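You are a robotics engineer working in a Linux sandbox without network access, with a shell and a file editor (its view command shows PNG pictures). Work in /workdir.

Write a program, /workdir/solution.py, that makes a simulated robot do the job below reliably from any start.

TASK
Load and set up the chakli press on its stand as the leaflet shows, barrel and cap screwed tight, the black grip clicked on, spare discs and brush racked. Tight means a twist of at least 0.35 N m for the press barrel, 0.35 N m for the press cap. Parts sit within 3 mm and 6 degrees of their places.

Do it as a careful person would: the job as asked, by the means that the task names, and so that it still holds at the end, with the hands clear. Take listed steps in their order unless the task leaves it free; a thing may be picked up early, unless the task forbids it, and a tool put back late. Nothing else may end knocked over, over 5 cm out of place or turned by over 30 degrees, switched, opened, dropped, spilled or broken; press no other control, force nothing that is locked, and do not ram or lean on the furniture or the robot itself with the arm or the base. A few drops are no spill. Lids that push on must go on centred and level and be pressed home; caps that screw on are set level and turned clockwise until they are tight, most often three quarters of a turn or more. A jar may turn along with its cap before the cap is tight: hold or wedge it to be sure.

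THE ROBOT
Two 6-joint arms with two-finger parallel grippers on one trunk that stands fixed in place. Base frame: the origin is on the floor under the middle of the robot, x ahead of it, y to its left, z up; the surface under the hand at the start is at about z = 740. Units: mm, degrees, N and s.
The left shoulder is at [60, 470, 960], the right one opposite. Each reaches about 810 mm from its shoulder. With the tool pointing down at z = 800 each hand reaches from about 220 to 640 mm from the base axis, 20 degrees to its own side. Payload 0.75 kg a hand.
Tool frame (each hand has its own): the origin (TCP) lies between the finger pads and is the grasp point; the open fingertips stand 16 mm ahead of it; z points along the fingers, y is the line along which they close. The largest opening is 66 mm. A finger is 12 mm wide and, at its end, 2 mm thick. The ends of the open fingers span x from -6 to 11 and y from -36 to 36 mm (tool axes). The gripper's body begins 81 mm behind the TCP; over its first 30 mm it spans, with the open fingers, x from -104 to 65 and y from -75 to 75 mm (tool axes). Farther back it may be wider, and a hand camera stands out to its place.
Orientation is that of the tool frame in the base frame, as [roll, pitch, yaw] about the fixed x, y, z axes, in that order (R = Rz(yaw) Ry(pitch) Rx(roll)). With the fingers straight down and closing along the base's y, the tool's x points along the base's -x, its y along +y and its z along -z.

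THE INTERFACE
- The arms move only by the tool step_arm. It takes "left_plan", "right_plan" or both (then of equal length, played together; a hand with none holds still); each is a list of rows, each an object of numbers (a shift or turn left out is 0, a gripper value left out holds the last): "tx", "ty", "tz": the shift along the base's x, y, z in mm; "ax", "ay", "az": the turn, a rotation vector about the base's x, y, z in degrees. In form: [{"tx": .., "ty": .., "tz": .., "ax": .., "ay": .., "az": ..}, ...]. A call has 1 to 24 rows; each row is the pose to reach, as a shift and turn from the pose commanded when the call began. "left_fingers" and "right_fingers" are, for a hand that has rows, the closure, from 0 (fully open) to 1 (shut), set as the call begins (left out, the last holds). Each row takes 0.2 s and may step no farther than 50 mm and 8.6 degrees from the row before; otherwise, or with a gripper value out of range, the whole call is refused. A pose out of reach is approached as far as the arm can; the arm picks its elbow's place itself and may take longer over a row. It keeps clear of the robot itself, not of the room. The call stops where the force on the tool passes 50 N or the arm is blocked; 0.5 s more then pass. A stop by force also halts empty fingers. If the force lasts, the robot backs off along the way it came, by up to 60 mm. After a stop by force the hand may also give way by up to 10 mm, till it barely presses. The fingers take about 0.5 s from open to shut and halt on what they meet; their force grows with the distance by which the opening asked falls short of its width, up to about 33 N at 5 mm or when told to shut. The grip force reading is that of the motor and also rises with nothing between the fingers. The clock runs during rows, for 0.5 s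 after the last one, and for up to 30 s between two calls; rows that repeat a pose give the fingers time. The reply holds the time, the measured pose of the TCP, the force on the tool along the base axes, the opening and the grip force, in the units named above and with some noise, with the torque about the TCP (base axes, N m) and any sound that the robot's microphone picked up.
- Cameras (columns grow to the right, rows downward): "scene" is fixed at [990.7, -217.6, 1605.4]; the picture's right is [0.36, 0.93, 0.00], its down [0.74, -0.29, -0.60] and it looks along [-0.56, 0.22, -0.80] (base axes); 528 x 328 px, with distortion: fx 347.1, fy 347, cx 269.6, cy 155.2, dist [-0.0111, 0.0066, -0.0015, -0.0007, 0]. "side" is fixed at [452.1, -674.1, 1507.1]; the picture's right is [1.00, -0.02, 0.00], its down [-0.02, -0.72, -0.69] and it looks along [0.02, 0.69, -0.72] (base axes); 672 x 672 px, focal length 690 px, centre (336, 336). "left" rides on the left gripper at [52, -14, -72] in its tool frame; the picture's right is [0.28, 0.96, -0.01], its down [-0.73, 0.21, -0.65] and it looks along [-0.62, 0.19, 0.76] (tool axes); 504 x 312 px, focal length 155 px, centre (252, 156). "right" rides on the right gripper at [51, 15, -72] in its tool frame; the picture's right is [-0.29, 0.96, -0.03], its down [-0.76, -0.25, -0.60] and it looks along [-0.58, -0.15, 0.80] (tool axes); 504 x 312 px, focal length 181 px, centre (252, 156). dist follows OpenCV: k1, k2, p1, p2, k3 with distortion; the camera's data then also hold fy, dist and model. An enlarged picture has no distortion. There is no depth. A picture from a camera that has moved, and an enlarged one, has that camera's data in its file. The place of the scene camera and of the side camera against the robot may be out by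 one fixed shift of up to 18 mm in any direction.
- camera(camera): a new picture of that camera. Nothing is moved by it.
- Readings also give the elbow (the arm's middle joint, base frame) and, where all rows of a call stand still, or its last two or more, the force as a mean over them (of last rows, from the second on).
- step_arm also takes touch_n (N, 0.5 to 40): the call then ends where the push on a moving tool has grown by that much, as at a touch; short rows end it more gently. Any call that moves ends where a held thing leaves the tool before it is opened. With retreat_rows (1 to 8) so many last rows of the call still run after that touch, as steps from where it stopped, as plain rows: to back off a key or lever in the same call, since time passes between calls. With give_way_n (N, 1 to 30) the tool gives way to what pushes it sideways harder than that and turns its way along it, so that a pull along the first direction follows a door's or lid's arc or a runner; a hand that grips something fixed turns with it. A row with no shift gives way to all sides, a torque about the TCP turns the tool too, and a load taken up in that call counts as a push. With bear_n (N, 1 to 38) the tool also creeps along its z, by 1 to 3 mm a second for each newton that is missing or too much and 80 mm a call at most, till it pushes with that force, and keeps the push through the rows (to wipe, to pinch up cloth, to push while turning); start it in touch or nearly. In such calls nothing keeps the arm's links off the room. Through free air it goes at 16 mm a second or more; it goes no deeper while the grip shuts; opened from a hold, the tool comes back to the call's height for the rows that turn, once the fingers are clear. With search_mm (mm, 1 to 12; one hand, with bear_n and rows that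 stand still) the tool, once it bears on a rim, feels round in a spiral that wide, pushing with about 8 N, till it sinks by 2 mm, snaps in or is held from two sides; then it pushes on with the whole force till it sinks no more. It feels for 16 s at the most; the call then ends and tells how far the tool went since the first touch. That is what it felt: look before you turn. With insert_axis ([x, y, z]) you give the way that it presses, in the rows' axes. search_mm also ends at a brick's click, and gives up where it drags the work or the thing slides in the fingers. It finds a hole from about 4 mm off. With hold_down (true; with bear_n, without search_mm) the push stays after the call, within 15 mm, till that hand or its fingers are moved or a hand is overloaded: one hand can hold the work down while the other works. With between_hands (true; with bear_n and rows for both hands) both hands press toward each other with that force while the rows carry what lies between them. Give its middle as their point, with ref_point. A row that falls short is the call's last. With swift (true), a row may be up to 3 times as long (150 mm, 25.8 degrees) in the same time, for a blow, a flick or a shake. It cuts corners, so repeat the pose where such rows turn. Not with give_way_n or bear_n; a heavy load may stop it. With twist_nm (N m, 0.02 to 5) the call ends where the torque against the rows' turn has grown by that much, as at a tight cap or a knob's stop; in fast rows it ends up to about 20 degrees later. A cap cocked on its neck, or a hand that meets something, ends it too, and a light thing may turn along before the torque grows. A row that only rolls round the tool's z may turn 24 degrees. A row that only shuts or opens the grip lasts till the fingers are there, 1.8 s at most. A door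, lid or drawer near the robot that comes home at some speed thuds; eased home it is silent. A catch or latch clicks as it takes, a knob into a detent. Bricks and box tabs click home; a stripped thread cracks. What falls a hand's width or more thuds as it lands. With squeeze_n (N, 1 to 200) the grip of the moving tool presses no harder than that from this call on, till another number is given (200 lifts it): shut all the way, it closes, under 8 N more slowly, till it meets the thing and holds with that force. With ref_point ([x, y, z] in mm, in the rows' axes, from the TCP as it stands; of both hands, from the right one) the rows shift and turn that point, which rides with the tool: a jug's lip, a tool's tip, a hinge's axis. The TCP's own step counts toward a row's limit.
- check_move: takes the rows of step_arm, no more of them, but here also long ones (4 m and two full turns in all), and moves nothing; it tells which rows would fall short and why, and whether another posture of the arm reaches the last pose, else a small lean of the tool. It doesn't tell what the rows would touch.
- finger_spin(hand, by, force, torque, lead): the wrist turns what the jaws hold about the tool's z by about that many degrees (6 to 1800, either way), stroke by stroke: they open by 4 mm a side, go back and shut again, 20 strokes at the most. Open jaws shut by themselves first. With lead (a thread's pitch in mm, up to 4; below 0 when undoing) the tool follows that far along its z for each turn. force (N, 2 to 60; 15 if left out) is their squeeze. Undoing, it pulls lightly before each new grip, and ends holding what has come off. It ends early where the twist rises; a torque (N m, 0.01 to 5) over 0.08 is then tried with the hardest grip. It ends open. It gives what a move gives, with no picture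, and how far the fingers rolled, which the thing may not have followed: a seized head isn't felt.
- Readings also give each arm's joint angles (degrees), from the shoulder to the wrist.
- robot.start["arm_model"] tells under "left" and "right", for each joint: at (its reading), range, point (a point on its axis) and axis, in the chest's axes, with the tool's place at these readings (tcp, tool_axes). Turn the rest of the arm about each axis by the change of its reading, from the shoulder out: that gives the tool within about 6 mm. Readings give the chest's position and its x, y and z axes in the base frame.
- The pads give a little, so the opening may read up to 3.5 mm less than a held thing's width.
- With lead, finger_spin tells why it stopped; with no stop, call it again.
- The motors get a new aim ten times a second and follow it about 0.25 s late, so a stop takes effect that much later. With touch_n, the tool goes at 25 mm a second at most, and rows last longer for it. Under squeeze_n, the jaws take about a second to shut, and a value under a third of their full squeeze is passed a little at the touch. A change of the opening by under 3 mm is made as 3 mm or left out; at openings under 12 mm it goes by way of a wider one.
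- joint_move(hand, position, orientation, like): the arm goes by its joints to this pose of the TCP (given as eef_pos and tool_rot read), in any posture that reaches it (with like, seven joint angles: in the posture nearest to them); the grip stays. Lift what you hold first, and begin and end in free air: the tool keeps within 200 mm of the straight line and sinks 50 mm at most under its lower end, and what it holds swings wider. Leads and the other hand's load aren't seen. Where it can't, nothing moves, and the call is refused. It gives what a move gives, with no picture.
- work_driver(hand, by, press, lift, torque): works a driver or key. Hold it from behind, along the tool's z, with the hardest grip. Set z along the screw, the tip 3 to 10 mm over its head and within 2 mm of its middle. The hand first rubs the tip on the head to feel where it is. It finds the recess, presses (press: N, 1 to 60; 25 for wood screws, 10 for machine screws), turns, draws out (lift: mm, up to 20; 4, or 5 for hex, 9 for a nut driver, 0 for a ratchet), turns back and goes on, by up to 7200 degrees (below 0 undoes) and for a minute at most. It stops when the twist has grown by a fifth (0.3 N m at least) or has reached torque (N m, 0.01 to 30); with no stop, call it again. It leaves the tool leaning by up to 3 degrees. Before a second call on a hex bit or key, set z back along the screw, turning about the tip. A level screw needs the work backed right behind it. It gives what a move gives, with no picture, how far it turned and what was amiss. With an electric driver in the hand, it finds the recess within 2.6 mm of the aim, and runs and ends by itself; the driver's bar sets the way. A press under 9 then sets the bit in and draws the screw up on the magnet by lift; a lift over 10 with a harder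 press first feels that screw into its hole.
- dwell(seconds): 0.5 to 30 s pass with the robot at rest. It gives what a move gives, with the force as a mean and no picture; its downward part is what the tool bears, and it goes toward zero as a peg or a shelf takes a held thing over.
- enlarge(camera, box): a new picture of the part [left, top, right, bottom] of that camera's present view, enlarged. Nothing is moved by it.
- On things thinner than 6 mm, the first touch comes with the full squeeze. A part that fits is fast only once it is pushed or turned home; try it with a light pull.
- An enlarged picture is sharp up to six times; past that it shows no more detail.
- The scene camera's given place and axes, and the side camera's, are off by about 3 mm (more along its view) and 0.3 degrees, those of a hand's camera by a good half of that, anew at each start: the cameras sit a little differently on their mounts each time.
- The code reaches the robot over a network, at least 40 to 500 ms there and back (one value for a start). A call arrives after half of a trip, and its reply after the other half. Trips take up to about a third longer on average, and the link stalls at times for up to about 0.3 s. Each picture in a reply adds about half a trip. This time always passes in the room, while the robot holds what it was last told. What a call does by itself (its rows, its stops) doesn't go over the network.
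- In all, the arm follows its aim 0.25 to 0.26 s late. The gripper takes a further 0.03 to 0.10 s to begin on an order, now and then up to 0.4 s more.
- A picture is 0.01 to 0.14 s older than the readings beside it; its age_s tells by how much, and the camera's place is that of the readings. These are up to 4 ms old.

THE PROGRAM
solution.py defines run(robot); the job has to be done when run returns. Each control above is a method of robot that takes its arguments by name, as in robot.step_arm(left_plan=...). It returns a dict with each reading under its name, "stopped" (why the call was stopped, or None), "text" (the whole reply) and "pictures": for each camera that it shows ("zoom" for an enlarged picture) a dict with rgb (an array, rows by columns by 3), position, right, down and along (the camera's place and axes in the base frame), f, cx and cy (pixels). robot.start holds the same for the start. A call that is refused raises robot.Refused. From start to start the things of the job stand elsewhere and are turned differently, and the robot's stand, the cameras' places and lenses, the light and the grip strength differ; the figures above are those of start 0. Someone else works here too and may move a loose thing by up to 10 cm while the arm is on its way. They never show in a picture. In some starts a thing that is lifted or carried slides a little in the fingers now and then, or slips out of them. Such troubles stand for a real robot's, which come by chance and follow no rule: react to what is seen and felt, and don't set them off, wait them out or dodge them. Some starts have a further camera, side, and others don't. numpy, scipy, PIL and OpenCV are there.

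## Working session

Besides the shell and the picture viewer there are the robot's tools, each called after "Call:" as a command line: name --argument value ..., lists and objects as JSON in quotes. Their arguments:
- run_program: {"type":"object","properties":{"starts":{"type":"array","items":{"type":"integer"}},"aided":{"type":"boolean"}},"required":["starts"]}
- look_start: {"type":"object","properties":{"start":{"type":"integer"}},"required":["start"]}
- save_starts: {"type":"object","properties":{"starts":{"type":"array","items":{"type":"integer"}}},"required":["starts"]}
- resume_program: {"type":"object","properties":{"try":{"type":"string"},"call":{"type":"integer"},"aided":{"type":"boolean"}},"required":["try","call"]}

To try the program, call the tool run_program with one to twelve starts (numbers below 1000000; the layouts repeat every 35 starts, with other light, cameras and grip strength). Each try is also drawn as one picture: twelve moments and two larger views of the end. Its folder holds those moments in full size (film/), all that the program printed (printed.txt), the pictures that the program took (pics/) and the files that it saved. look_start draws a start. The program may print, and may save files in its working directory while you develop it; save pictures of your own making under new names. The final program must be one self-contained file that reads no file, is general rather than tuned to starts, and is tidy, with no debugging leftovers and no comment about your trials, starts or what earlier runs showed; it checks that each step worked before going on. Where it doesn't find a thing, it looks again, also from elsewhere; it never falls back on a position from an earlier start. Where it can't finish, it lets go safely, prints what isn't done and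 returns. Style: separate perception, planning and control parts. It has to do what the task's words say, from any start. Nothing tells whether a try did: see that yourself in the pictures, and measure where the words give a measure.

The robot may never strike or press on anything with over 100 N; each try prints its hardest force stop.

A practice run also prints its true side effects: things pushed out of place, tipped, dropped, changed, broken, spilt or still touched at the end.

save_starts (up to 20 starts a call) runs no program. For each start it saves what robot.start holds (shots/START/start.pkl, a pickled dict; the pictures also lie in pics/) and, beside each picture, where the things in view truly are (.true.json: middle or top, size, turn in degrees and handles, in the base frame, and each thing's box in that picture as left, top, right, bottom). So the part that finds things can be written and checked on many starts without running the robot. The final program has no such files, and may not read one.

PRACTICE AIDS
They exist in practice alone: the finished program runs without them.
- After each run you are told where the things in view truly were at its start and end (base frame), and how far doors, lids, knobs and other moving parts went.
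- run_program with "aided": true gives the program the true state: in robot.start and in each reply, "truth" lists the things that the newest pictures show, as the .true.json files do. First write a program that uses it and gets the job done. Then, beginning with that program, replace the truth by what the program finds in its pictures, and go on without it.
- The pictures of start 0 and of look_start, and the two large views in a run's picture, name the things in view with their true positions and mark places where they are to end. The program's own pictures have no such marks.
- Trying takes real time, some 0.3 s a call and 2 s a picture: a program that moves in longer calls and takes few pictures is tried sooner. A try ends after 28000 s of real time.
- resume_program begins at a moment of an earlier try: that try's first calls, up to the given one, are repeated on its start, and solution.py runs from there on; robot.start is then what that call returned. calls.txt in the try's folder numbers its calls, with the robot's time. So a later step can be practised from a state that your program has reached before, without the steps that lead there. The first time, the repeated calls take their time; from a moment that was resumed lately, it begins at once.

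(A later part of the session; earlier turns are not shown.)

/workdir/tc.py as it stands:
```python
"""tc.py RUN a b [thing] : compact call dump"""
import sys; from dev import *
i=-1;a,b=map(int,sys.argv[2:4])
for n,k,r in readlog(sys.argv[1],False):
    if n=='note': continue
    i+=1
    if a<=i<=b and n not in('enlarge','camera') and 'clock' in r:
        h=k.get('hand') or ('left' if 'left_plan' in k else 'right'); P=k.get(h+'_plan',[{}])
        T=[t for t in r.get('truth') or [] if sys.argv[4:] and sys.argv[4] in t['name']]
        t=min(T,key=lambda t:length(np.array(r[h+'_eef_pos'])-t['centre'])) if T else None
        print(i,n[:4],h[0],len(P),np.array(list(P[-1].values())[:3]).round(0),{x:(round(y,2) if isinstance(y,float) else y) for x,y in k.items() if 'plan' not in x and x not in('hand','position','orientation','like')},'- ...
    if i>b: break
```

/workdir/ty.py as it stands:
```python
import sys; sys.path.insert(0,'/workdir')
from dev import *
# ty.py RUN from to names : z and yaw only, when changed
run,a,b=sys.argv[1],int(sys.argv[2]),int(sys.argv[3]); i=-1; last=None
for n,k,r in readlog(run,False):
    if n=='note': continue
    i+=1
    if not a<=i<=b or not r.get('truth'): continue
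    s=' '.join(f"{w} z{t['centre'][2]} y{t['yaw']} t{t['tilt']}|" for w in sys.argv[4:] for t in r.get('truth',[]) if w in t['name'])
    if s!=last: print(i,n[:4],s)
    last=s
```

```bash
cd /workdir && cat src/b_models.py
```

```text
# ============================================================================ models of the things

# Sizes are those of a press of scale 1; the scale of the press at hand is measured.
STAND_HALF = np.array([100.0, 75.0])
STAND_HEIGHT = 26.0                     # the stand's own frame has its origin in the middle of its top
POCKET = np.array([0.0, -30.0, -7.0])   # middle of the six-sided pocket's floor
POCKET_APOTHEM = 29.6
SOCKET = np.array([80.0, -52.0, 0.0])
SOCKET_HEIGHT = 19.7
SLOTS = [np.array([28.0 * (i - 2.5), 46.0, 0.0]) for i in range(6)]
BOARD_HEIGHT = 12.0
ROD_WIDTH, CAP_HEIGHT, GRIP_HEIGHT = 9.9, 28.0, 27.0
TIP = 16.0                              # how far the fingertips stand ahead of the TCP
WIDEST = 66.0


def hexagon(apothem, z, centre=(0, 0)):
    return polygon(apothem / np.cos(np.pi / 6), z, 6, 30, centre)


def stand_shape():
    (x, y), middle = STAND_HALF, POCKET[:2]
    floor, rim, above = (hexagon(POCKET_APOTHEM, z, middle) for z in (POCKET[2], 0, 5))
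    shape = Shape(4).prism(rectangle(-x, x, -y, y, -23.3), 23.3, Hull(floor, above)).loop(rim, dark=True).loop(floor)
    for x, y, _ in SLOTS:
        shape.loop(rectangle(x - 1.75, x + 1.75, y - 22, y + 22, 0), dark=True)
    return shape.lathe([(9.5, 0), (9.5, SOCKET_HEIGHT)], 5.5, SOCKET[:2]).circle(6.8, SOCKET_HEIGHT, SOCKET[:2])


def disc_shape():
    return Shape(2).lathe([(22.5, 0), (22.5, 2.4)])


def star_shape():
    return disc_shape().loop(np.stack([polygon(7.9, 2.4, 6), polygon(3.3, 2.4, 6, 30)], axis=1).reshape(-1, 3))


def ring_shape():
    shape = Shape().prism(hexagon(29, 0), 17.8, drilling(24.1, -1, 18))
    shape.solids.append((Hull(polygon(28, 0), polygon(28, 5.6)), drilling(18.8, -1, 18)))
    return shape.circle(24.1, 17.8).circle(24.1, 5.6).circle(18.8, 5.6).circle(18.8, 0)


def barrel_shape():
    shape = Shape().circle(21.8, 0).circle(21.8, 88)
    for radius, z0, z1 in ((23.75, 0, 66), (28, 66, 70), (23.75, 70, 88)):
        shape.lathe([(radius, z0), (radius, z1)], 21.8)
    return shape


def dough_shape():
    return Shape().lathe([(15, 0), (18, 3), (18, 55.2), (15, 58.2)])


def plunger_shape():
    shape = Shape().lathe([(19.4, 0), (19.85, 10.8)]).lathe([(4.95, 10.8), (4.95, 74.2)])
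    return shape.lathe([(3.45, 74.2), (3.45, 85.1), (2, 88.1)])


def wing_shape():
    shape = Shape().lathe([(30, 0.7), (30, 5.3)], 24.8).circle(24.8, 0.7).circle(24.8, 5.3)
    for side in (1, -1):
        low, high = (rectangle(side * 28.8, side * 61.3, -8.3, 8.3, z) for z in (0.7, 5.3))
        for corners in (low, high):
            for a, b in zip(corners, corners[1:]):
                shape.line(a, b)
        shape.solids.append((Hull(low, high), None))
    return shape


def cap_shape():
    shape = Shape().lathe([(28, 0), (28, 15.5), (27, 19.8), (9.95, 20.8)], 6.2)
    return shape.lathe([(9.95, 20.8), (9.95, 28)], 6.2).circle(6.2, 28).circle(5.6, 16.7)


def grip_shape():
    shape = Shape().lathe([(16, 0), (19, 3.5), (20.9, 16.1), (18.96, 23.4)])
    shape.solids.append((Hull(polygon(18.5, 23.4), polygon(5, GRIP_HEIGHT)), None))
    return shape


def brush_shape():
    return Shape().lathe([(4.9, 0), (4.9, 60.3)]).lathe([(5.7, 60.3), (7, 62.7), (7, 80), (4.8, 85)])


@functools.lru_cache(maxsize=32)
def fingers_shape(gap):
    """Both fingers in the tool's frame: the edges that stand out against the room, and what they hide."""
    shape = Shape(1.5)
    for side in (1, -1):
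        def at(*points):
            return (np.array(points, float) + [0, gap / 2, 0]) * [1, side, 1]
        front, outer, back, heel, knee, inside = at((9.05, -0.27, TIP), (9.05, 0.95, TIP), (-0.55, -0.27, TIP),
                                                    (-23.7, 5.9, -50), (19.4, 23, -35), (2, 10, -30))
        for a, b in ((outer, (outer + 2 * knee) / 3), (front, back), (back, heel)):
            shape.line(a, b, unit(inside - a))
        bulge = [(17.4 + 11.3 * c, y, -49.3 + 11.3 * s) for c, s, _ in polygon(1, 0, 12) for y in (5, 25)]
        carriage = [(x, y, z) for x in (-24, 23) for y in (5, 28) for z in (-53, -95)]
        wedge = [front, outer, back, heel, knee, *at((19.4, 4, -35), (-23.7, 24, -50))]
        shape.solids += [(Hull(wedge), None), (Hull(at(*bulge, (-10, 5, -58))), None), (Hull(at(*carriage)), None)]
    return shape


@dataclass
class Hold:
    """A way to take a part: a spot between the pads, the line along which they close, and the way that they point."""
    spot: np.ndarray
    across: np.ndarray
    toward: np.ndarray
    width: float
    depth: float    # how far the fingertips reach past the spot
    cost: float
    inside: bool = False        # whether the fingers spread inside a hollow
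    grounded: bool = False      # whether the fingertips have to touch what lies under the spot

    @property
    def flat(self):
        """Whether it takes a thin part by its faces, which then lie true on the pads but may slide along them."""
        return self.width < 6

    def tool(self, scale):
        """The tool's pose in the part's frame."""
        return frame(self.spot * scale, self.across, self.toward) @ shift([-4, 0, self.depth - TIP])


def holds(spot, width, depth, leans, acrosses=(Y,), toward=-Z, cost=0.0, **manner):
    """Holds at one spot, leaning either way about the line along which the fingers close."""
    return [Hold(np.array(spot, float), across, carry(turn(across * lean), toward), width, depth,
                 cost + (lean / 50) ** 2, **manner)
            for across in acrosses for lean in sorted({*leans, *(-a for a in leans)})]


def low_holds(spot, width, leans, acrosses=(Y,)):
    """Holds for a thin part that lies flat, with the lowest corners of the fingertips at a spot of its underside."""
    return [replace(hold, spot=hold.spot + Z * 0.2 + 4.8 * unit(Z - hold.toward[2] * hold.toward))
            for hold in holds(spot, width, 0, leans, acrosses, cost=4, grounded=True)]


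def level(*headings):
    return [turn(Z * a)[:3, 0] for a in headings]


@dataclass(eq=False)
class Kind:
    name: str
    shape: Shape
    period: float       # the least turn about its axis that leaves it the same; 0 if it is round
    reversible: bool
    rests: list         # how it may lie: (tilt of its axis, height of what it lies on)
    holds: list
    soft: bool = False
    holder: tuple = (0, 0)      # radius and height of the room taken by what it is first found on
    ragged: float = 0.0         # the share of its outline that is too rough to match in a close picture


SLIGHT, WIDE, STEEP = (0, 8, 16, 24, 32, 40), range(0, 91, 10), range(50, 91, 10)
BY_FACES = holds((13, 0, 1.2), 2.4, 8, [0], [Z], -X)
BY_RIM = holds((0, 0, 1.2), 45, 2.5, SLIGHT)
OFF_THE_TABLE = low_holds((0, 0, 0), 45, (0, 36, 42, 48))
BY_WALL = [hold for out in level(45, 90, 135) for hold in holds(out * 27.4 + Z * 3, 5.2, 5, SLIGHT, [out, -out], cost=2)]

STAND = Kind("stand", stand_shape(), 360, False, [],
             holds([*POCKET[:2], 0], 53.8, 6.5, SLIGHT[:4], level(*range(30, 360, 60)), inside=True, grounded=True))
DISC = Kind("spare disc", disc_shape(), 0, True, [(90, 0), (0, 0)],
            BY_FACES + holds((0, 0, 1.2), 45, 1.5, STEEP, cost=8) + OFF_THE_TABLE, holder=(34, 15))
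RING = Kind("ring", ring_shape(), 60, False, [(0, 0)], holds((0, 0, 14), 58, 4, SLIGHT, [X]))
STAR = Kind("star disc", star_shape(), 0, True, [(0, 9), (0, 0)], BY_RIM + OFF_THE_TABLE, holder=(14, 6))
BARREL = Kind("barrel", barrel_shape(), 0, False, [(86, 0), (0, 0)],
              holds((0, 0, 81), 47.5, 7, SLIGHT[:4]) + holds((0, 0, 34), 47.5, 10, range(50, 131, 10)))
DOUGH = Kind("dough", dough_shape(), 0, True, [(0, 0), (90, 0)], holds((0, 0, 48), 36, 6, WIDE), soft=True)
PLUNGER = Kind("plunger", plunger_shape(), 0, False, [(0, 0), (102, 0)],
               holds((0, 0, 62), ROD_WIDTH, 9, SLIGHT) + holds((0, 0, 42), ROD_WIDTH, 5, STEEP))
WING = Kind("wing grip", wing_shape(), 180, True, [(0, 8), (0, 0)],
            holds((39.5, 0, 3), 16.6, 3, SLIGHT, [Y, -Y]) + BY_WALL + low_holds((39.5, 0, 0.7), 16.6, SLIGHT, [Y, -Y]),
            holder=(62, 3))
CAP = Kind("cap", cap_shape(), 0, False, [(0, 0)], holds((0, 0, 10), 56, 6, SLIGHT))
GRIP = Kind("black grip", grip_shape(), 0, False, [(0, 0)], holds((0, 0, 16), 42, 8, SLIGHT))
BRUSH = Kind("brush", brush_shape(), 0, False, [(0, 0), (88, 0)],
             holds((0, 0, 72), 14, 8, SLIGHT) + holds((0, 0, 42), 9.8, 3, STEEP), holder=(32, 21), ragged=0.1)


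@dataclass
class Tightening:
    """How a thread is done up: the holds, the twist (N m), the push (N) that keeps the stand from turning along."""
    holds: list
    twist: float
    push: float
    beats: int      # how long the twist is kept up, since a thread that meets its seat goes on yielding


BY_NECK, BY_SKIRT = holds((-2, 0, 73.5), 47.5, 0, (0, 10, 20)), holds((-2, 0, 4.5), 56, 0, (0, 10, 20))
BARREL_HOME, BARREL_AGAIN = Tightening(BY_NECK, 0.9, 14, 28), Tightening(BY_NECK, 0.85, 14, 8)
CAP_HOME = Tightening(BY_SKIRT, 0.65, 7, 5)     # less than the barrel's twist, which would turn with the wing grip
LEAD = 2.0
```

```bash
cd /workdir && ./ovs 031_start28 699 701 719; cat ovs; python tc.py 031_start28 700 706 "wing grip" | cut -c1-260
```

```text
#!/usr/bin/env python
# ovs RUN n n n ... [RUN n n] : sheet of overlays (or raw pics) for call numbers
import sys,glob,cv2,numpy as np
ims=[]
for a in sys.argv[1:]:
    if 'start' in a: run=a; continue
    f=glob.glob(f'/workdir/runs/{run}/film/{a[1:]}_*') if a[0]=='f' else (a[0]!='r' and glob.glob(f'/workdir/runs/{run}/ov/{int(a):04d}_*')) or glob.glob(f'/workdir/runs/{run}/pics/{int(a.lstrip("r")):03d}_*.png')
    im=cv2.imread(f[0]); k=min(504/im.shape[1],312/im.shape[0]); im=cv2.resize(im,None,fx=k,fy=k,interpolation=cv2.INTER_AREA); o=np.zeros((312,504,3),np.uint8); o[:im.shape[0],:im.shape[1]]=im; ims.append(o)
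c=min(3,len(ims)) if len(ims)!=4 else 2; ims+=[ims[0]*0]*(-len(ims)%c)
cv2.imwrite('/workdir/v/a.jpg',np.vstack([np.hstack(ims[i:i+c]) for i in range(0,len(ims),c)]))
700 step l 7 [  0. -21. -40.] {} -> [321.3, 243.9, 799.8] F [-2.8, 1.2, 3.3] gap 36.3 0.1  ([340.0, 184.0, 767.0], 96.0, 0)
702 step l 7 [  1. -16. -18.] {} -> [321.2, 228.8, 781.0] F [-3.0, 2.0, 3.5] gap 36.3 0.1  ([340.0, 184.0, 767.0], 96.0, 0)
703 step l 7 [ -1.  -1. -12.] {} -> [322.3, 229.1, 771.7] F [-6.1, 8.2, 14.5] gap 35.7 0.0  ([340.0, 184.0, 767.0], 96.0, 0)
704 step l 5 [ 0.  0. -0.] {} -> [322.1, 229.1, 768.1] F [-2.2, 1.2, 2.2] gap 36.3 0.2  ([340.0, 184.0, 767.0], 96.0, 0)
705 step l 4 [0. 0. 0.] {'left_fingers': 1.0, 'squeeze_n': 200} -> [323.1, 229.0, 768.3] F [-4.7, 6.1, 6.2] gap 30.9 32.8  ([339.0, 183.0, 767.0], 96.0, 0)
706 step l 2 [2. 2. 3.] {} -> [322.9, 229.1, 768.2] F [0.8, 0.4, 0.4] gap 30.9 33.5  ([339.0, 183.0, 767.0], 96.0, 0)Traceback (most recent call last):
  File "/workdir/./ovs", line 8, in <module>
    im=cv2.imread(f[0]); k=min(504/im.shape[1],312/im.shape[0]); im=cv2.resize(im,None,fx=k,fy=k,interpolation=cv2.INTER_AREA); o=np.zeros((312,504,3),np.uint8); o[:im.shape[0],:im.shape[1]]=im; ims.append(o)
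                  ~^^^
IndexError: list index out of range
```

View /workdir/v/a.jpg

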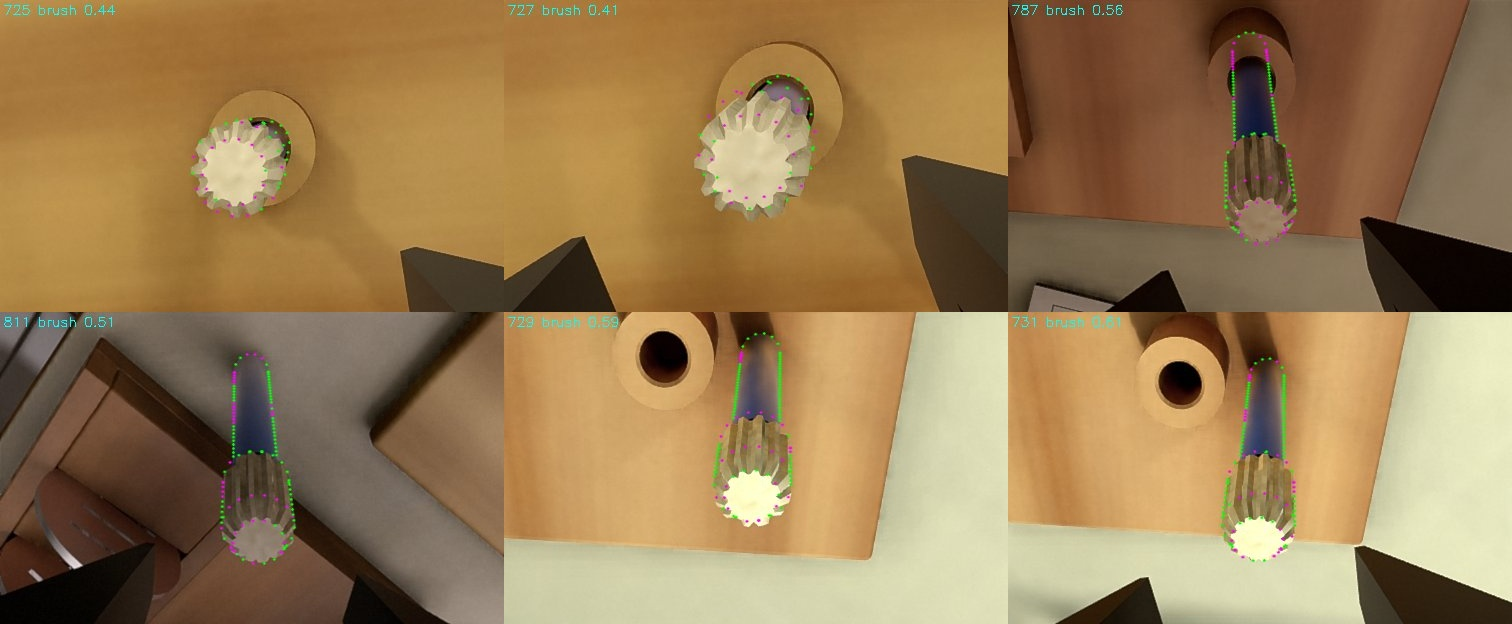

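```bash
cd /workdir && ls runs/031_start28/ov | sed -n '/0699/,/0724/p'; ./ovs 031_start28 699 701 $(ls runs/031_start28/ov | sed -n '/0701/,/0722/p' | sed -n '3,6p' | cut -c1-4)
```

```text
0699_wing_grip.jpg
0701_wing_grip.jpg
0722_wing_grip.jpg
0724_wing_grip.jpg
```

View /workdir/v/a.jpg

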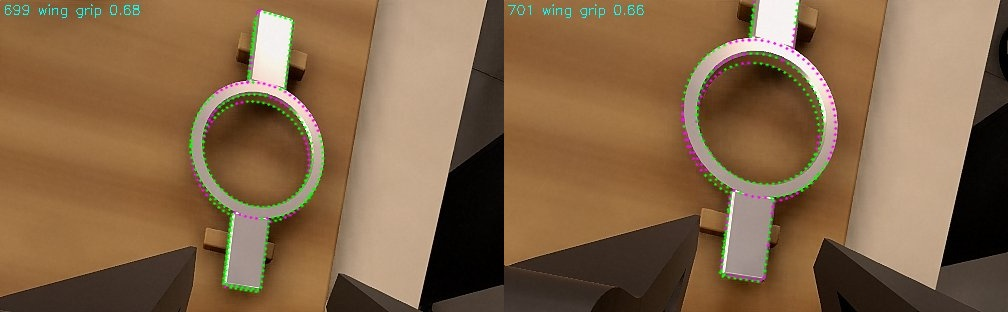

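```bash
cd /workdir && for s in 24 26 27 35 40 50 58 60 67; do echo == $s; ./lg 031_start$s | grep -E "STEP wing|closed wing|MISHAP|held wing|SITS wing" | cut -c1-150; done
```

```text
== 24
604 STEP wing grip 1.51 left [39.5 0. 3.] [-0.2 0. -0.9] False [51. 31. 105. -14. 55. -38.]
613 closed wing grip gap 16.2 of 15.65 [-0.3 0.0 -2.1 -0.2 -0.1 -0.1]
616 held wing grip 0.6 460 16.0 [0.26 -0.0 0.9] [-0.6 -1.5 -0.4]
635 SITS wing grip [0.2 -30.01 72.7] [0.3 -0.1 1.6] 0.41
763 SITS wing grip [0.16 -29.3 72.1] [0.4 0.5 1.0] 0.78
== 26
593 STEP wing grip 1.09 left [39.5 0. 3.] [0.1 0. -0.9] False [36. 21. 126. -10. 39. -45.]
601 closed wing grip gap 17.6 of 16.95 [-0.0 0.6 -0.4 -0.0 0.1 -0.4]
604 held wing grip 0.6 360 17.6 [0.34 -0.5 -0.8] [-0.4 0.4 0.2]
614 held wing grip 0.57 360 17.6 [-0.0 0.0 0.] [-0.0 -0.0 -0.0]
626 held wing grip 0.63 360 17.6 [0.2 0.0 -0.7] [0.0 -0.6 -0.1]
636 held wing grip 0.56 360 17.6 [0.0 0.1 -0.1] [0.0 -0.3 -0.1]
645 held wing grip 0.6 362 17.6 [0.12 0.0 -0.9] [0.1 -0.9 0.]
659 held wing grip 0.59 357 17.6 [-1.3 0.1 0.8] [-0.5 -1.0 -0.0]
678 SITS wing grip [0.79 -30. 71.4] [-0.0 0.0 0.8] 2.09
790 SITS wing grip [0.01 -30.7 71.8] [-0.3 0.5 1.2] 3.46
== 27
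595 STEP wing grip 1.09 left [39.5 0. 3.] [0.1 0. -0.9] False [38. 22. 122. -12. 39. -58.]
603 closed wing grip gap 16.1 of 15.61 [-0.1 -0.1 -0.4 0.2 -0.1 0.0]
606 held wing grip 0.53 292 16.1 [-0.7 -0.6 -0.0] [-0.9 0.1 0.5]
624 SITS wing grip [-0.48 -30.8 72.4] [0.2 0.7 1.3] 1.89
727 SITS wing grip [-0.01 -30.5 70.5] [-0.5 -0.4 -0.3] 1.28
== 35
649 STEP wing grip 4.9 right [39.5 0. 3.] [-0.64 0. -0.7] False [-59. 62. 51. -33. 35. 51.]
658 closed wing grip gap 17.4 of 16.74 [0.5 0.8 0.2 -0.0 -0.0 0.0]
661 held wing grip 0.63 167 17.3 [1.2 0.3 1.5] [-0.3 3.2 0.6]
664 held wing grip 0.67 170 17.3 [-0. 0.2 -0.1] [-0.3 -0.0 -0.0]
682 SITS wing grip [1.06 -29.9 71.6] [2.5 -0.2 -0.3] 0.31
794 SITS wing grip [0.62 -30.0 71.4] [1.2 -0.4 -0.5] 1.68
== 40
592 STEP wing grip 1.21 left [39.5 0. 3.] [-0.1 0. -0.9] False [30. 18. 127. -11. 40. 130.]
600 closed wing grip gap 28.1 of 16.68 [0.3 0.2 1.2 0.0 -0.0 0.0]
600 MISHAP the fingers did not close on the wing grip
612 STEP wing grip 1.21 left [39.5 0. 3.] [-0.1 0. -0.9] False [30. 18. 127. -11. 40. 130.]
619 closed wing grip gap 28.1 of 16.68 [0.2 0.2 0.4 0.1 0.0 0.3]
619 MISHAP the fingers did not close on the wing grip
631 STEP wing grip 1.21 left [39.5 0. 3.] [-0.1 0. -0.9] False [30. 18. 127. -11. 40. 130.]
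638 closed wing grip gap 28.1 of 16.68 [-0.8 0.3 0.5 -0.1 -0.0 0.1]
638 MISHAP the fingers did not close on the wing grip
650 STEP wing grip 1.21 left [39.5 0. 3.] [-0.1 0. -0.9] False [30. 18. 127. -11. 40. 130.]
658 closed wing grip gap 17.2 of 16.68 [0.2 -1.1 -0.8 0.1 0.1 -0.2]
661 held wing grip 0.6 140 17.2 [0.19 -0.1 -0.5] [0.6 -0.2 -0.7]
671 held wing grip 0.61 142 17.2 [0.2 -0.2 -0.2] [-0.1 0.2 0.1]
676 held wing grip 0.63 152 17.2 [0.3 -0.1 0.4] [-1.2 1.0 0.0]
681 held wing grip 0.54 155 17.2 [-0.1 0.1 -0.9] [0.5 -1.8 -0.2]
684 held wing grip 0.57 155 17.2 [-0.9 -0.1 0.1] [0.7 0.2 0.1]
703 SITS wing grip [0.68 -29.8 72.8] [0.7 0.0 1.8] 2.12
810 SITS wing grip [-0.4 -29.67 71.8] [-0.0 0.6 0.8] 1.6
== 50
643 STEP wing grip 3.17 left [39.5 0. 3.] [-0.4 0. -0.9] False [46. 53. 66. -8. 84. -17.]
654 closed wing grip gap 18.0 of 17.22 [1.2 -0.0 -0.9 0.1 0.2 0.3]
659 held wing grip 0.56 537 18.0 [1.1 0.6 0.5] [-0.0 0.2 0.3]
680 SITS wing grip [0.1 -30.65 71.7] [0.5 -0.2 0.7] 0.7
795 SITS wing grip [0.06 -30.7 71.0] [0.0 -0.8 0.0] 1.3
== 58
671 STEP wing grip 11.3 left [39.5 0. 3.] [-0.28 0. -0.9] [394. 24. 745.6] [24. 26. 114. 24. 43. -108.]
682 closed wing grip gap 17.6 of 16.95 [-0.3 1.4 -1.1 -0.2 -0.1 -0.3]
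685 held wing grip 0.65 195 17.6 [-0.2 -0.6 0.0] [0.4 -0.6 0.1]
691 STEP wing grip 6.74 right [35.1 0. 2.8] [-0.4 0. -0.9] False [-67. 53. 66. 28. 55. -82.]
704 closed wing grip gap 17.6 of 16.95 [0.5 0.3 1.8 -0.1 -0.0 -0.1]
707 held wing grip 0.54 260 17.6 [1.5 0.4 -0.9] [-0.0 1.1 0.1]
713 held wing grip 0.42 260 17.6 [-0.3 -0.0 -0.5] [0.7 -1.1 -0.2]
720 held wing grip 0.46 257 17.6 [0.4 0.3 -0.8] [0.3 -0.1 -0.1]
725 held wing grip 0.46 262 17.6 [-0.1 0.4 -0.0] [0.0 -0.2 -0.5]
729 held wing grip 0.52 265 17.6 [0.6 -0.7 -0.4] [1.1 0.8 0.8]
735 held wing grip 0.47 262 17.6 [-0.4 -0.1 0.3] [-0.3 -0.5 -0.0]
742 held wing grip 0.49 262 17.6 [-0.0 0.0 -0.1] [0.3 -0.1 -0.2]
747 held wing grip 0.48 260 17.6 [-0. 0.2 -0.1] [0.1 -0.0 -0.3]
751 held wing grip 0.48 265 17.6 [0.1 -0.2 -0.0] [0.6 0.3 0.2]
757 held wing grip 0.49 260 17.6 [-0.0 0.1 -0.0] [-0.2 -0.2 -0.1]
762 held wing grip 0.49 260 17.6 [-0.1 0.3 0.0] [-0.3 -0.2 -0.3]
767 held wing grip 0.5 260 17.6 [0.15 0.0 -0.1] [0.4 0.1 -0.0]
771 held wing grip 0.48 262 17.6 [-0.2 0.1 0.3] [-0.0 -0.0 -0.2]
777 held wing grip 0.5 262 17.6 [0.08 0. -0.2] [-0.0 -0.2 -0.0]
782 held wing grip 0.48 265 17.6 [-0.2 0.2 0.2] [-0.1 -0.3 -0.3]
787 held wing grip 0.49 262 17.6 [0.2 -0.0 -0.3] [0.2 0.2 -0.]
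788 MISHAP the wing grip did not go in
796 STEP wing grip 2.71 right [39.5 0. 3.] [-0.2 0. -0.9] False [-64. 54. 61. 16. 59. -71.]
803 closed wing grip gap 17.6 of 16.95 [-0.4 0.4 -0.3 -0.0 -0.0 0.]
806 held wing grip 0.49 270 17.6 [0.0 0.5 0.5] [0.3 -0.0 -0.1]
814 held wing grip 0.46 275 17.6 [-0.1 0.4 -1.0] [0.2 -0.9 -0.4]
817 held wing grip 0.48 270 17.6 [0.1 0.2 -0.1] [0.0 0.0 -0.1]
825 held wing grip 0.51 142 17.6 [-1.4 0.0 -22.1] [0.6 -28.7 -0.3]
829 held wing grip 0.49 262 17.6 [0.1 -0.6 8.6] [-0.2 10.7 0.2]
833 held wing grip 0.55 275 17.6 [-1.2 -0.3 1.5] [-0.4 -1.2 0.8]
851 SITS wing grip [0.24 -29.4 71.5] [-0.8 -1.3 0.9] 0.61
965 SITS wing grip [0.44 -29.2 70.9] [-1.0 -0.1 0.2] 1.19
== 60
637 STEP wing grip 1.84 left [39.5 0. 3.] [-0.2 0. -0.9] False [46. 56. 57. -10. 79. -19.]
648 closed wing grip gap 17.6 of 16.89 [-0.4 0.1 -2.8 0.0 -0.3 0.1]
649 MISHAP the left arm was stopped: stopped in row 3 (left hand): the held thing left the tool; the commanded pose is now the measured one
662 STEP wing grip 2.02 left [39.5 0. 3.] [-0.2 0. -0.9] False [44. 56. 56. -6. 82. 158.]
671 closed wing grip gap 17.4 of 16.89 [0.2 0.3 -1.7 0.0 0.3 -0.0]
675 held wing grip 0.49 325 17.4 [0.1 -0.0 0.5] [-0.1 1.4 -0.4]
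681 held wing grip 0.58 95 17.4 [-2.8 -0.0 -23.0] [-0.3 -36.8 1.2]
681 MISHAP the wing grip cannot be set down as it is held
688 STEP wing grip 4.88 left [39.5 0. 3.] [-0.1 0. -0.9] False [33. 49. 72. -6. 52. 37.]
696 closed wing grip gap 17.6 of 16.89 [0.6 -0.6 0.5 -0.1 0.0 0.0]
699 held wing grip 0.55 370 17.6 [-1.7 0.1 3.0] [-0.2 -0.4 -1.0]
737 SITS wing grip [4.15 -61.4 1.8] [-32. -2.9 -70.4] 18.24
737 MISHAP the wing grip does not sit in its place
737 STEP wing grip 4.34 right [39.5 0. 3.] [-0.4 0. -0.9] False [-64. 59. 52. 16. 87. 40.]
746 closed wing grip gap 17.6 of 16.89 [-0.1 -1.1 -0.4 -0.0 0.2 0.2]
750 held wing grip 0.58 567 17.6 [-0.5 0.1 2.3] [-1.2 -1.1 -0.1]
== 67
440 MISHAP the barrel cannot be set down as it is held
725 STEP wing grip 1.3 left [39.5 0. 3.] [-0.14 0. -0.9] False [45. 22. 123. -8. 34. 108.]
733 closed wing grip gap 18.3 of 17.57 [-0.0 1.0 0.6 -0.0 -0.1 0.1]
737 held wing grip 0.53 347 18.3 [0.2 -0.0 -0.0] [-0.0 -0.0 0.1]
747 held wing grip 0.61 322 18.3 [-3.5 0.1 -2.4] [-0.1 -9.4 -0.2]
750 held wing grip 0.59 357 18.3 [0.1 0.0 -0.3] [-0. -0.1 -0.0]
769 SITS wing grip [0.3 -29.79 72.6] [-0.0 0.2 1.6] 0.75
874 SITS wing grip [-0.3 -30.1 71.68] [-0.8 0.1 0.5] 1.72
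```

```bash
cd /workdir && ./lg 031_start58 691 760 | cut -c1-130; python ty.py 031_start58 700 760 "wing grip" "press barrel" "plunger" | head -50
```

```text
691 STEP wing grip 6.74 right [35.1 0. 2.8] [-0.4 0. -0.9] False [-67. 53. 66. 28. 55. -82.]
697 see wing grip 0.58 747 [1.2 -2.4 -1.3] [-0.1 -0.3 -0.7]
699 see wing grip 0.51 637 [-0.9 0.4 0.5] [-0.1 -0.4 0.1]
699 see wing grip 0.55 1385 [0.5 -0.2 -0.2] [-0.1 -0.0 -0.0]
700 settle [-0.69 1.0 0.2 0.0 -0.2 0.1]
704 closed wing grip gap 17.6 of 16.95 [0.5 0.3 1.8 -0.1 -0.0 -0.1]
707 held wing grip 0.54 260 17.6 [1.5 0.4 -0.9] [-0.0 1.1 0.1]
707 lookout [0. 0. 0.]
708 see stand 0.76 [101] [0.1 -0.5 -0.8 0.2]
709 see barrel 0.72 310 [0.7 1.4 0.] [-0. 0. -0.]
710 settle [0.67 -0.0 0.0 -0.1 0.1 0.0]
711 rim 0 3 [-2.58 -1.4 4.0] [0.3 -0.5 0.2]
712 settle [0.27 0.7 0.0 0.1 -0.0 0.3]
713 held wing grip 0.42 260 17.6 [-0.3 -0.0 -0.5] [0.7 -1.1 -0.2]
714 rim 1 3 [-2.04 -1.6 3.9] [0.4 -0.7 0.2]
715 settle [-0.11 1.2 0.1 0.0 -0.2 0.4]
717 settle [0.01 -0. 0.0 0.1 -0.1 0.0]
718 rim 2 3 [-2.06 -0.9 3.8] [0.4 -0.5 0.1]
719 settle [0.8 0.62 -0.0 0.3 -0.0 -0.2]
720 held wing grip 0.46 257 17.6 [0.4 0.3 -0.8] [0.3 -0.1 -0.1]
721 rim 3 3 [-1.23 -1.5 3.8] [0.5 -0.8 0.2]
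722 settle [-0.35 0.6 0.5 0.1 -0.2 0.2]
723 rim 4 3 [-2.17 -2.8 4.4] [0.7 -0.7 0.2]
724 settle [-0.66 0.7 0.4 -0.0 0.0 0.3]
725 held wing grip 0.46 262 17.6 [-0.1 0.4 -0.0] [0.0 -0.2 -0.5]
726 rim 5 3 [-1.45 -0.9 4.4] [0.6 -0.4 0.2]
729 held wing grip 0.52 265 17.6 [0.6 -0.7 -0.4] [1.1 0.8 0.8]
729 lookout [0. 0. 0.]
730 see stand 0.69 [106] [0.0 -0.0 0.0 0.0]
731 see barrel 0.73 305 [0.1 0.0 0.] [-0. 0. -0.]
732 settle [0.26 0.3 1.2 0.1 0.0 -0.3]
733 rim 0 3 [-2.48 -1.3 4.9] [0.5 -0.6 -0.1]
734 settle [0.91 0.4 0.7 -0.0 -0.4 0.1]
735 held wing grip 0.47 262 17.6 [-0.4 -0.1 0.3] [-0.3 -0.5 -0.0]
736 rim 1 3 [-2.71 -1.3 4.6] [0.6 -0.9 0.3]
737 settle [0.01 0.4 0.5 0.1 -0.2 0.0]
738 rim 2 3 [-3.03 -0.9 4.3] [0.6 -0.7 0.0]
739 settle [0.89 -1.3 0.7 -0.2 0.0 -0.2]
741 settle [-0.06 0.2 0.4 0.1 0.0 -0.2]
742 held wing grip 0.49 262 17.6 [-0.0 0.0 -0.1] [0.3 -0.1 -0.2]
743 rim 3 3 [-0.77 -2.0 4.1] [0.6 -0.6 -0.0]
744 settle [0.14 1.0 0.3 0.2 -0.4 0.3]
745 rim 4 3 [-2.1 -3.36 4.3] [0.6 -0.6 0.1]
746 settle [-0.33 0.1 0.3 -0.0 0.0 -0.0]
747 held wing grip 0.48 260 17.6 [-0. 0.2 -0.1] [0.1 -0.0 -0.3]
748 rim 5 3 [-1.77 -0.6 4.2] [0.5 -0.3 0.1]
751 held wing grip 0.48 265 17.6 [0.1 -0.2 -0.0] [0.6 0.3 0.2]
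751 lookout [0. 0. 0.]
752 see stand 0.72 [91] [0.2 0.0 0.1 -0.0]
753 see barrel 0.76 267 [-0.3 -0.0 0.] [-0. 0. -0.]
754 settle [0.18 0.7 0.7 0.0 0.0 -0.2]
755 rim 0 3 [-2.1 -1.88 4.7] [0.5 -0.5 -0.0]
756 settle [0.25 0.0 0.4 -0.1 -0.2 0.0]
757 held wing grip 0.49 260 17.6 [-0.0 0.1 -0.0] [-0.2 -0.2 -0.1]
758 rim 1 3 [-2.28 -1.3 4.4] [0.6 -0.7 0.2]
759 settle [-0.22 0.3 0.5 0.0 -0.0 0.3]
760 rim 2 3 [-2.91 -1.1 4.4] [0.7 -0.6 0.1]
700 step wing grip z749.0 y-179.0 t0| press barrel z819.0 y169.0 t0| plunger z878.0 y45.0 t0|
705 step wing grip z835.0 y-179.0 t1| press barrel z819.0 y169.0 t0| plunger z878.0 y45.0 t0|
706 step wing grip z880.0 y-166.0 t0| press barrel z819.0 y169.0 t0| plunger z878.0 y45.0 t0|
710 step wing grip z868.0 y-165.0 t1| press barrel z819.0 y169.0 t0| plunger z878.0 y45.0 t0|
711 step wing grip z868.0 y-165.0 t2| press barrel z819.0 y169.0 t0| plunger z878.0 y45.0 t0|
716 step wing grip z871.0 y-165.0 t1| press barrel z819.0 y169.0 t0| plunger z878.0 y45.0 t0|
717 step wing grip z868.0 y-165.0 t2| press barrel z819.0 y169.0 t0| plunger z878.0 y45.0 t0|
721 step wing grip z868.0 y-165.0 t3| press barrel z819.0 y169.0 t0| plunger z878.0 y45.0 t0|
722 step wing grip z868.0 y-165.0 t2| press barrel z819.0 y169.0 t0| plunger z878.0 y45.0 t0|
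724 step wing grip z868.0 y-165.0 t1| press barrel z819.0 y169.0 t0| plunger z878.0 y45.0 t0|
726 step wing grip z868.0 y-165.0 t2| press barrel z819.0 y169.0 t0| plunger z878.0 y45.0 t0|
727 step wing grip z944.0 y-165.0 t2| press barrel z819.0 y169.0 t0| plunger z878.0 y45.0 t0|
728 step wing grip z878.0 y-166.0 t1| press barrel z819.0 y169.0 t0| plunger z878.0 y45.0 t0|
732 step wing grip z868.0 y-165.0 t2| press barrel z819.0 y169.0 t0| plunger z878.0 y45.0 t0|
733 step wing grip z869.0 y-165.0 t3| press barrel z819.0 y169.0 t0| plunger z878.0 y45.0 t0|
734 step wing grip z868.0 y-165.0 t3| press barrel z819.0 y169.0 t0| plunger z878.0 y45.0 t0|
736 step wing grip z869.0 y-165.0 t3| press barrel z819.0 y169.0 t0| plunger z878.0 y45.0 t0|
737 step wing grip z868.0 y-165.0 t2| press barrel z819.0 y169.0 t0| plunger z878.0 y45.0 t0|
740 step wing grip z870.0 y-165.0 t1| press barrel z819.0 y169.0 t0| plunger z878.0 y45.0 t0|
741 step wing grip z868.0 y-165.0 t2| press barrel z819.0 y169.0 t0| plunger z878.0 y45.0 t0|
743 step wing grip z868.0 y-165.0 t3| press barrel z819.0 y169.0 t0| plunger z878.0 y45.0 t0|
744 step wing grip z868.0 y-165.0 t2| press barrel z819.0 y169.0 t0| plunger z878.0 y45.0 t0|
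746 step wing grip z868.0 y-165.0 t1| press barrel z819.0 y169.0 t0| plunger z878.0 y45.0 t0|
748 step wing grip z868.0 y-165.0 t2| press barrel z819.0 y169.0 t0| plunger z878.0 y45.0 t0|
749 step wing grip z944.0 y-165.0 t2| press barrel z819.0 y169.0 t0| plunger z878.0 y45.0 t0|
750 step wing grip z878.0 y-166.0 t1| press barrel z819.0 y169.0 t0| plunger z878.0 y45.0 t0|
754 step wing grip z868.0 y-165.0 t2| press barrel z819.0 y169.0 t0| plunger z878.0 y45.0 t0|
755 step wing grip z868.0 y-165.0 t3| press barrel z819.0 y169.0 t0| plunger z878.0 y45.0 t0|
756 step wing grip z868.0 y-165.0 t2| press barrel z819.0 y169.0 t0| plunger z878.0 y45.0 t0|
758 step wing grip z869.0 y-165.0 t3| press barrel z819.0 y169.0 t0| plunger z878.0 y45.0 t0|
759 step wing grip z868.0 y-165.0 t2| press barrel z819.0 y169.0 t0| plunger z878.0 y45.0 t0|
760 step wing grip z868.0 y-165.0 t3| press barrel z819.0 y169.0 t0| plunger z878.0 y45.0 t0|
```

```bash
cd /workdir && cat ty.py th.py tc.py; sed -n 1,80p dev.py
```

```text
import sys; sys.path.insert(0,'/workdir')
from dev import *
# ty.py RUN from to names : z and yaw only, when changed
run,a,b=sys.argv[1],int(sys.argv[2]),int(sys.argv[3]); i=-1; last=None
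for n,k,r in readlog(run,False):
    if n=='note': continue
    i+=1
    if not a<=i<=b or not r.get('truth'): continue
    s=' '.join(f"{w} z{t['centre'][2]} y{t['yaw']} t{t['tilt']}|" for w in sys.argv[4:] for t in r.get('truth',[]) if w in t['name'])
    if s!=last: print(i,n[:4],s)
    last=s
"""th.py RUN name call... : true centre of the nearest thing of that name in the tool frame of the arm that looked"""
import sys; from dev import *
arms,views,N=replay(sys.argv[1])
for v in views:
    if str(v.n) in sys.argv[3:]:
        tool=v.arm.chain.pose(v.joints+v.arm.offsets)
        T=[t for t in v.truth or [] if sys.argv[2] in t['name']]
        t=min(T,key=lambda t:length(tool[:3,3]-t['centre']))
        print(v.n,carry(inverse(tool),t['centre']),t['yaw'],t['tilt'],'tool z',tool[:3,2],'y',tool[:3,1])
"""tc.py RUN a b [thing] : compact call dump"""
import sys; from dev import *
i=-1;a,b=map(int,sys.argv[2:4])
for n,k,r in readlog(sys.argv[1],False):
    if n=='note': continue
    i+=1
    if a<=i<=b and n not in('enlarge','camera') and 'clock' in r:
        h=k.get('hand') or ('left' if 'left_plan' in k else 'right'); P=k.get(h+'_plan',[{}])
        T=[t for t in r.get('truth') or [] if sys.argv[4:] and sys.argv[4] in t['name']]
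        t=min(T,key=lambda t:length(np.array(r[h+'_eef_pos'])-t['centre'])) if T else None
        print(i,n[:4],h[0],len(P),np.array(list(P[-1].values())[:3]).round(0),{x:(round(y,2) if isinstance(y,float) else y) for x,y in k.items() if 'plan' not in x and x not in('hand','position','orientation','like')},'->',r[h+'_eef_pos'],'F',r[h+'_ft_force'],'gap',r[h+'_finger_gap'],r[h+'_grasp_force'],(r['stopped'] or '')[8:18],(t['centre'],t['yaw'],t['tilt']) if t else '')
    if i>b: break
import os
os.environ['OPENBLAS_NUM_THREADS']='1'
import glob,pickle,json,time,itertools
for _f in sorted(glob.glob('/workdir/src/[a-y]_*.py')): exec(compile(open(_f).read(),_f,'exec'))
np.set_printoptions(precision=2,suppress=True,linewidth=170)
from scipy.spatial.transform import Rotation as Rot
def rpose(r,h):
    P=shift(r[h+'_eef_pos']); P[:3,:3]=Rot.from_euler('xyz',r[h+'_tool_rot'],degrees=True).as_matrix(); return P
def draw(view,contours,sc=1,text=''):
    im=cv2.resize(view.rgb,None,fx=sc,fy=sc,interpolation=cv2.INTER_CUBIC)
    for c in contours:
        for u,s in zip(c.pixels,c.support()):
            cv2.circle(im,tuple((((u+.5)*sc-.5)*16).astype(int)),12,(0,255,0) if s>.4 else (255,0,255),-1,cv2.LINE_AA,4)
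    cv2.putText(im,text,(3,14),0,.45,(0,255,255),1)
    return im
def sheet(ims,cols,name='v/a.jpg',size=None):
    if size: ims=[cv2.resize(i,None,fx=min(size[0]/i.shape[1],size[1]/i.shape[0]),fy=min(size[0]/i.shape[1],size[1]/i.shape[0]),interpolation=cv2.INTER_AREA) for i in ims]
    h=max(i.shape[0] for i in ims);w=max(i.shape[1] for i in ims)
    M=np.zeros((h*((len(ims)+cols-1)//cols),w*cols,3),np.uint8)
    for k,i in enumerate(ims): M[h*(k//cols):h*(k//cols)+i.shape[0],w*(k%cols):w*(k%cols)+i.shape[1]]=i
    cv2.imwrite('/workdir/'+name,M[...,::-1],[1,90])
def S(s): return np.diag([s,s,s,1.])
def note(*a): pass
def say(*a): print(*[round(float(x),2) if isinstance(x,(float,np.floating)) else x for x in a])
def show(*a): pass
def readlog(run,pics=True):
    if not os.path.isdir(run): run=glob.glob(f'/workdir/runs/{run}')[0]
    f=open(run+'/log.pkl','rb')
    while True:
        try: n,k,r=pickle.load(f)
        except Exception: return
        if n!='note' and pics:
            for p in (r.get('pictures') or {}).values(): p['rgb']=cv2.imdecode(np.frombuffer(p['rgb'],np.uint8),1)
        yield n,k,r
def plot(series,title='',size=(480,330),lines=False,xl=None,yl=None):
    im=np.full((size[1],size[0],3),255,np.uint8); A=np.vstack([np.c_[x,y] for x,y in series]); lo,hi=A.min(0),A.max(0)
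    if xl: lo[0],hi[0]=xl
    if yl: lo[1],hi[1]=yl
    f=lambda p:(np.array([30,size[1]-18])+(np.array(p)-lo)/(hi-lo+1e-9)*[size[0]-40,-size[1]+30]).astype(int)
    for a in (0,1):
        r=(hi[a]-lo[a])/5+1e-9; st=10**np.floor(np.log10(r)); st*=5 if r/st>5 else 2 if r/st>2 else 1
        for t in np.arange(np.ceil(lo[a]/st),hi[a]/st)*st:
            p,q=lo.copy(),hi.copy(); p[a]=q[a]=t; cv2.line(im,f(p),f(q),(220,220,220) if abs(t)>1e-9 else (120,120,120)); cv2.putText(im,f'{t:.3g}',f(p)+([-8,13] if a==0 else [-29,3]),0,.33,(0,0,0))
    for (x,y),c in zip(series,itertools.cycle([(220,0,0),(0,0,220),(0,160,0),(200,120,0),(160,0,160),(0,160,160)])):
        P=f(np.c_[x,y])
        for p in P: cv2.circle(im,p,1,c,-1)
        if lines: cv2.polylines(im,[P.astype(np.int32)],False,c)
    cv2.putText(im,title,(40,14),0,.45,(0,0,0)); return im
class Stub: pass
def views009(run):
    V=[];tag=None
    for n,k,r in readlog(run):
        if n=='start': rb=Stub(); rb.start=r; A={h:Arm(rb,h) for h in('left','right')}
        if n=='note' and k!='lag': tag=k
        if n!='note' and 'left_eef_pos' in r: last=r
        if n=='enlarge':
            a=A[k['camera']]; a.read(last); v=View(r['pictures']['zoom']); v.arm=a; v.joints=a.measured; v.gap=a.gap; v.tag=tag; V.append(v)
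    return A,V,rb.start
def seat(v):
    a=v.arm; v.pose=a.chain.pose(v.joints+a.offsets)@a.mount; v.blockers=[(fingers_shape(round(v.gap)),inverse(a.mount),1.0)]; return v
def cal009(s):
    A,V,st=views009(f'009_start{s}'); stand,scale,c=pickle.load(open(f'/workdir/runs/009_start{s}/cal.pkl','rb'))
    for h,a in A.items(): a.offsets,a.mount=c[h]
    return A,[seat(v) for v in V],stand,scale
S009=[1,2,8,10,13,15,17,19,21,22,25,32]

def replay(run):
    """arms (calibrated as logged), views with .n (call number) and .arm, notes"""
    V=[];N={};i=-1
    for n,k,r in readlog(run):
        if n=='note': N.setdefault(k,[]).append((i,*r)); continue
        i+=1
        if n=='start': rb=Stub(); rb.start=r; A={h:Arm(rb,h) for h in('left','right')}; N['start']=r
        if 'left_eef_pos' in r: last=r
        if n=='enlarge' and k['camera'] in A:
            a=A[k['camera']]; a.read(last); v=View(r['pictures']['zoom']); v.arm=a; v.joints=a.measured; v.gap=a.gap; v.n=i; v.truth=r.get('truth'); V.append(v)
    for h,a in A.items(): a.offsets,a.mount=N['cal'][0][3][h]
    return A,[seat(v) for v in V],N
```

```bash
cd /workdir && python tc.py 031_start58 705 722 "wing grip" | cut -c1-220; ls runs/031_start58/film; ./ovs 031_start58 707 709 713 f09 f10 806
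```

```text
705 step r 6 [  3.   3. 111.] {} -> [353.8, 20.0, 847.2] F [0.3, 1.8, -5.6] gap 17.6 33.2  ([392.0, 22.0, 835.0], -179.0, 1)
706 step r 15 [ 14. -99.  21.] {} -> [373.2, -75.6, 893.1] F [0.8, 0.9, 1.4] gap 17.6 33.6  ([410.0, -65.0, 880.0], -166.0, 0)
710 step r 5 [  1.   2. -14.] {} -> [373.9, -72.9, 879.5] F [1.0, 0.2, 2.4] gap 17.6 32.8  ([411.0, -62.0, 868.0], -165.0, 1)
711 step r 7 [-0.  0. -7.] {} -> [375.4, -70.8, 879.5] F [-1.3, -1.0, 10.5] gap 17.6 33.3  ([413.0, -60.0, 868.0], -165.0, 2)
712 step r 3 [ 1.  1. 20.] {} -> [373.5, -72.0, 879.5] F [4.6, 7.0, -3.3] gap 17.6 32.8  ([411.0, -61.0, 868.0], -165.0, 2)
714 step r 7 [ -1.  -1. -20.] {} -> [374.8, -70.7, 879.4] F [-2.5, -2.8, 11.7] gap 17.6 33.2  ([412.0, -59.0, 868.0], -165.0, 2)
715 step r 2 [ 4.  1. 10.] {} -> [374.0, -71.5, 879.6] F [-1.5, -1.7, 0.5] gap 17.6 32.6  ([411.0, -60.0, 868.0], -165.0, 2)
716 step r 3 [ 1.  1. 19.] {} -> [373.9, -72.9, 882.9] F [0.9, 2.1, -4.7] gap 17.6 32.9  ([411.0, -62.0, 871.0], -165.0, 1)
717 step r 5 [ -4.  -2. -21.] {} -> [374.0, -72.8, 879.5] F [0.8, 1.9, 3.3] gap 17.6 33.5  ([411.0, -62.0, 868.0], -165.0, 2)
718 step r 7 [-0.  0. -7.] {} -> [375.0, -71.5, 879.3] F [-3.4, -2.8, 10.1] gap 17.6 33.2  ([412.0, -60.0, 868.0], -165.0, 2)
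719 step r 3 [-1.  1. 20.] {} -> [373.2, -72.2, 879.4] F [4.9, 7.0, -3.0] gap 17.6 33.1  ([411.0, -61.0, 868.0], -165.0, 2)
721 step r 7 [ -1.  -1. -20.] {} -> [374.0, -71.0, 879.3] F [-3.6, -5.8, 9.8] gap 17.6 33.3  ([411.0, -60.0, 868.0], -165.0, 3)
722 step r 2 [4. 1. 9.] {} -> [373.7, -71.5, 879.5] F [-3.2, -3.8, 1.5] gap 17.6 32.6  ([411.0, -60.0, 868.0], -165.0, 2)
00_0s.png
01_55s.png
02_111s.png
03_169s.png
04_273s.png
05_425s.png
06_654s.png
07_860s.png
08_1062s.png
09_1243s.png
10_1533s.png
11_1873s.png
```

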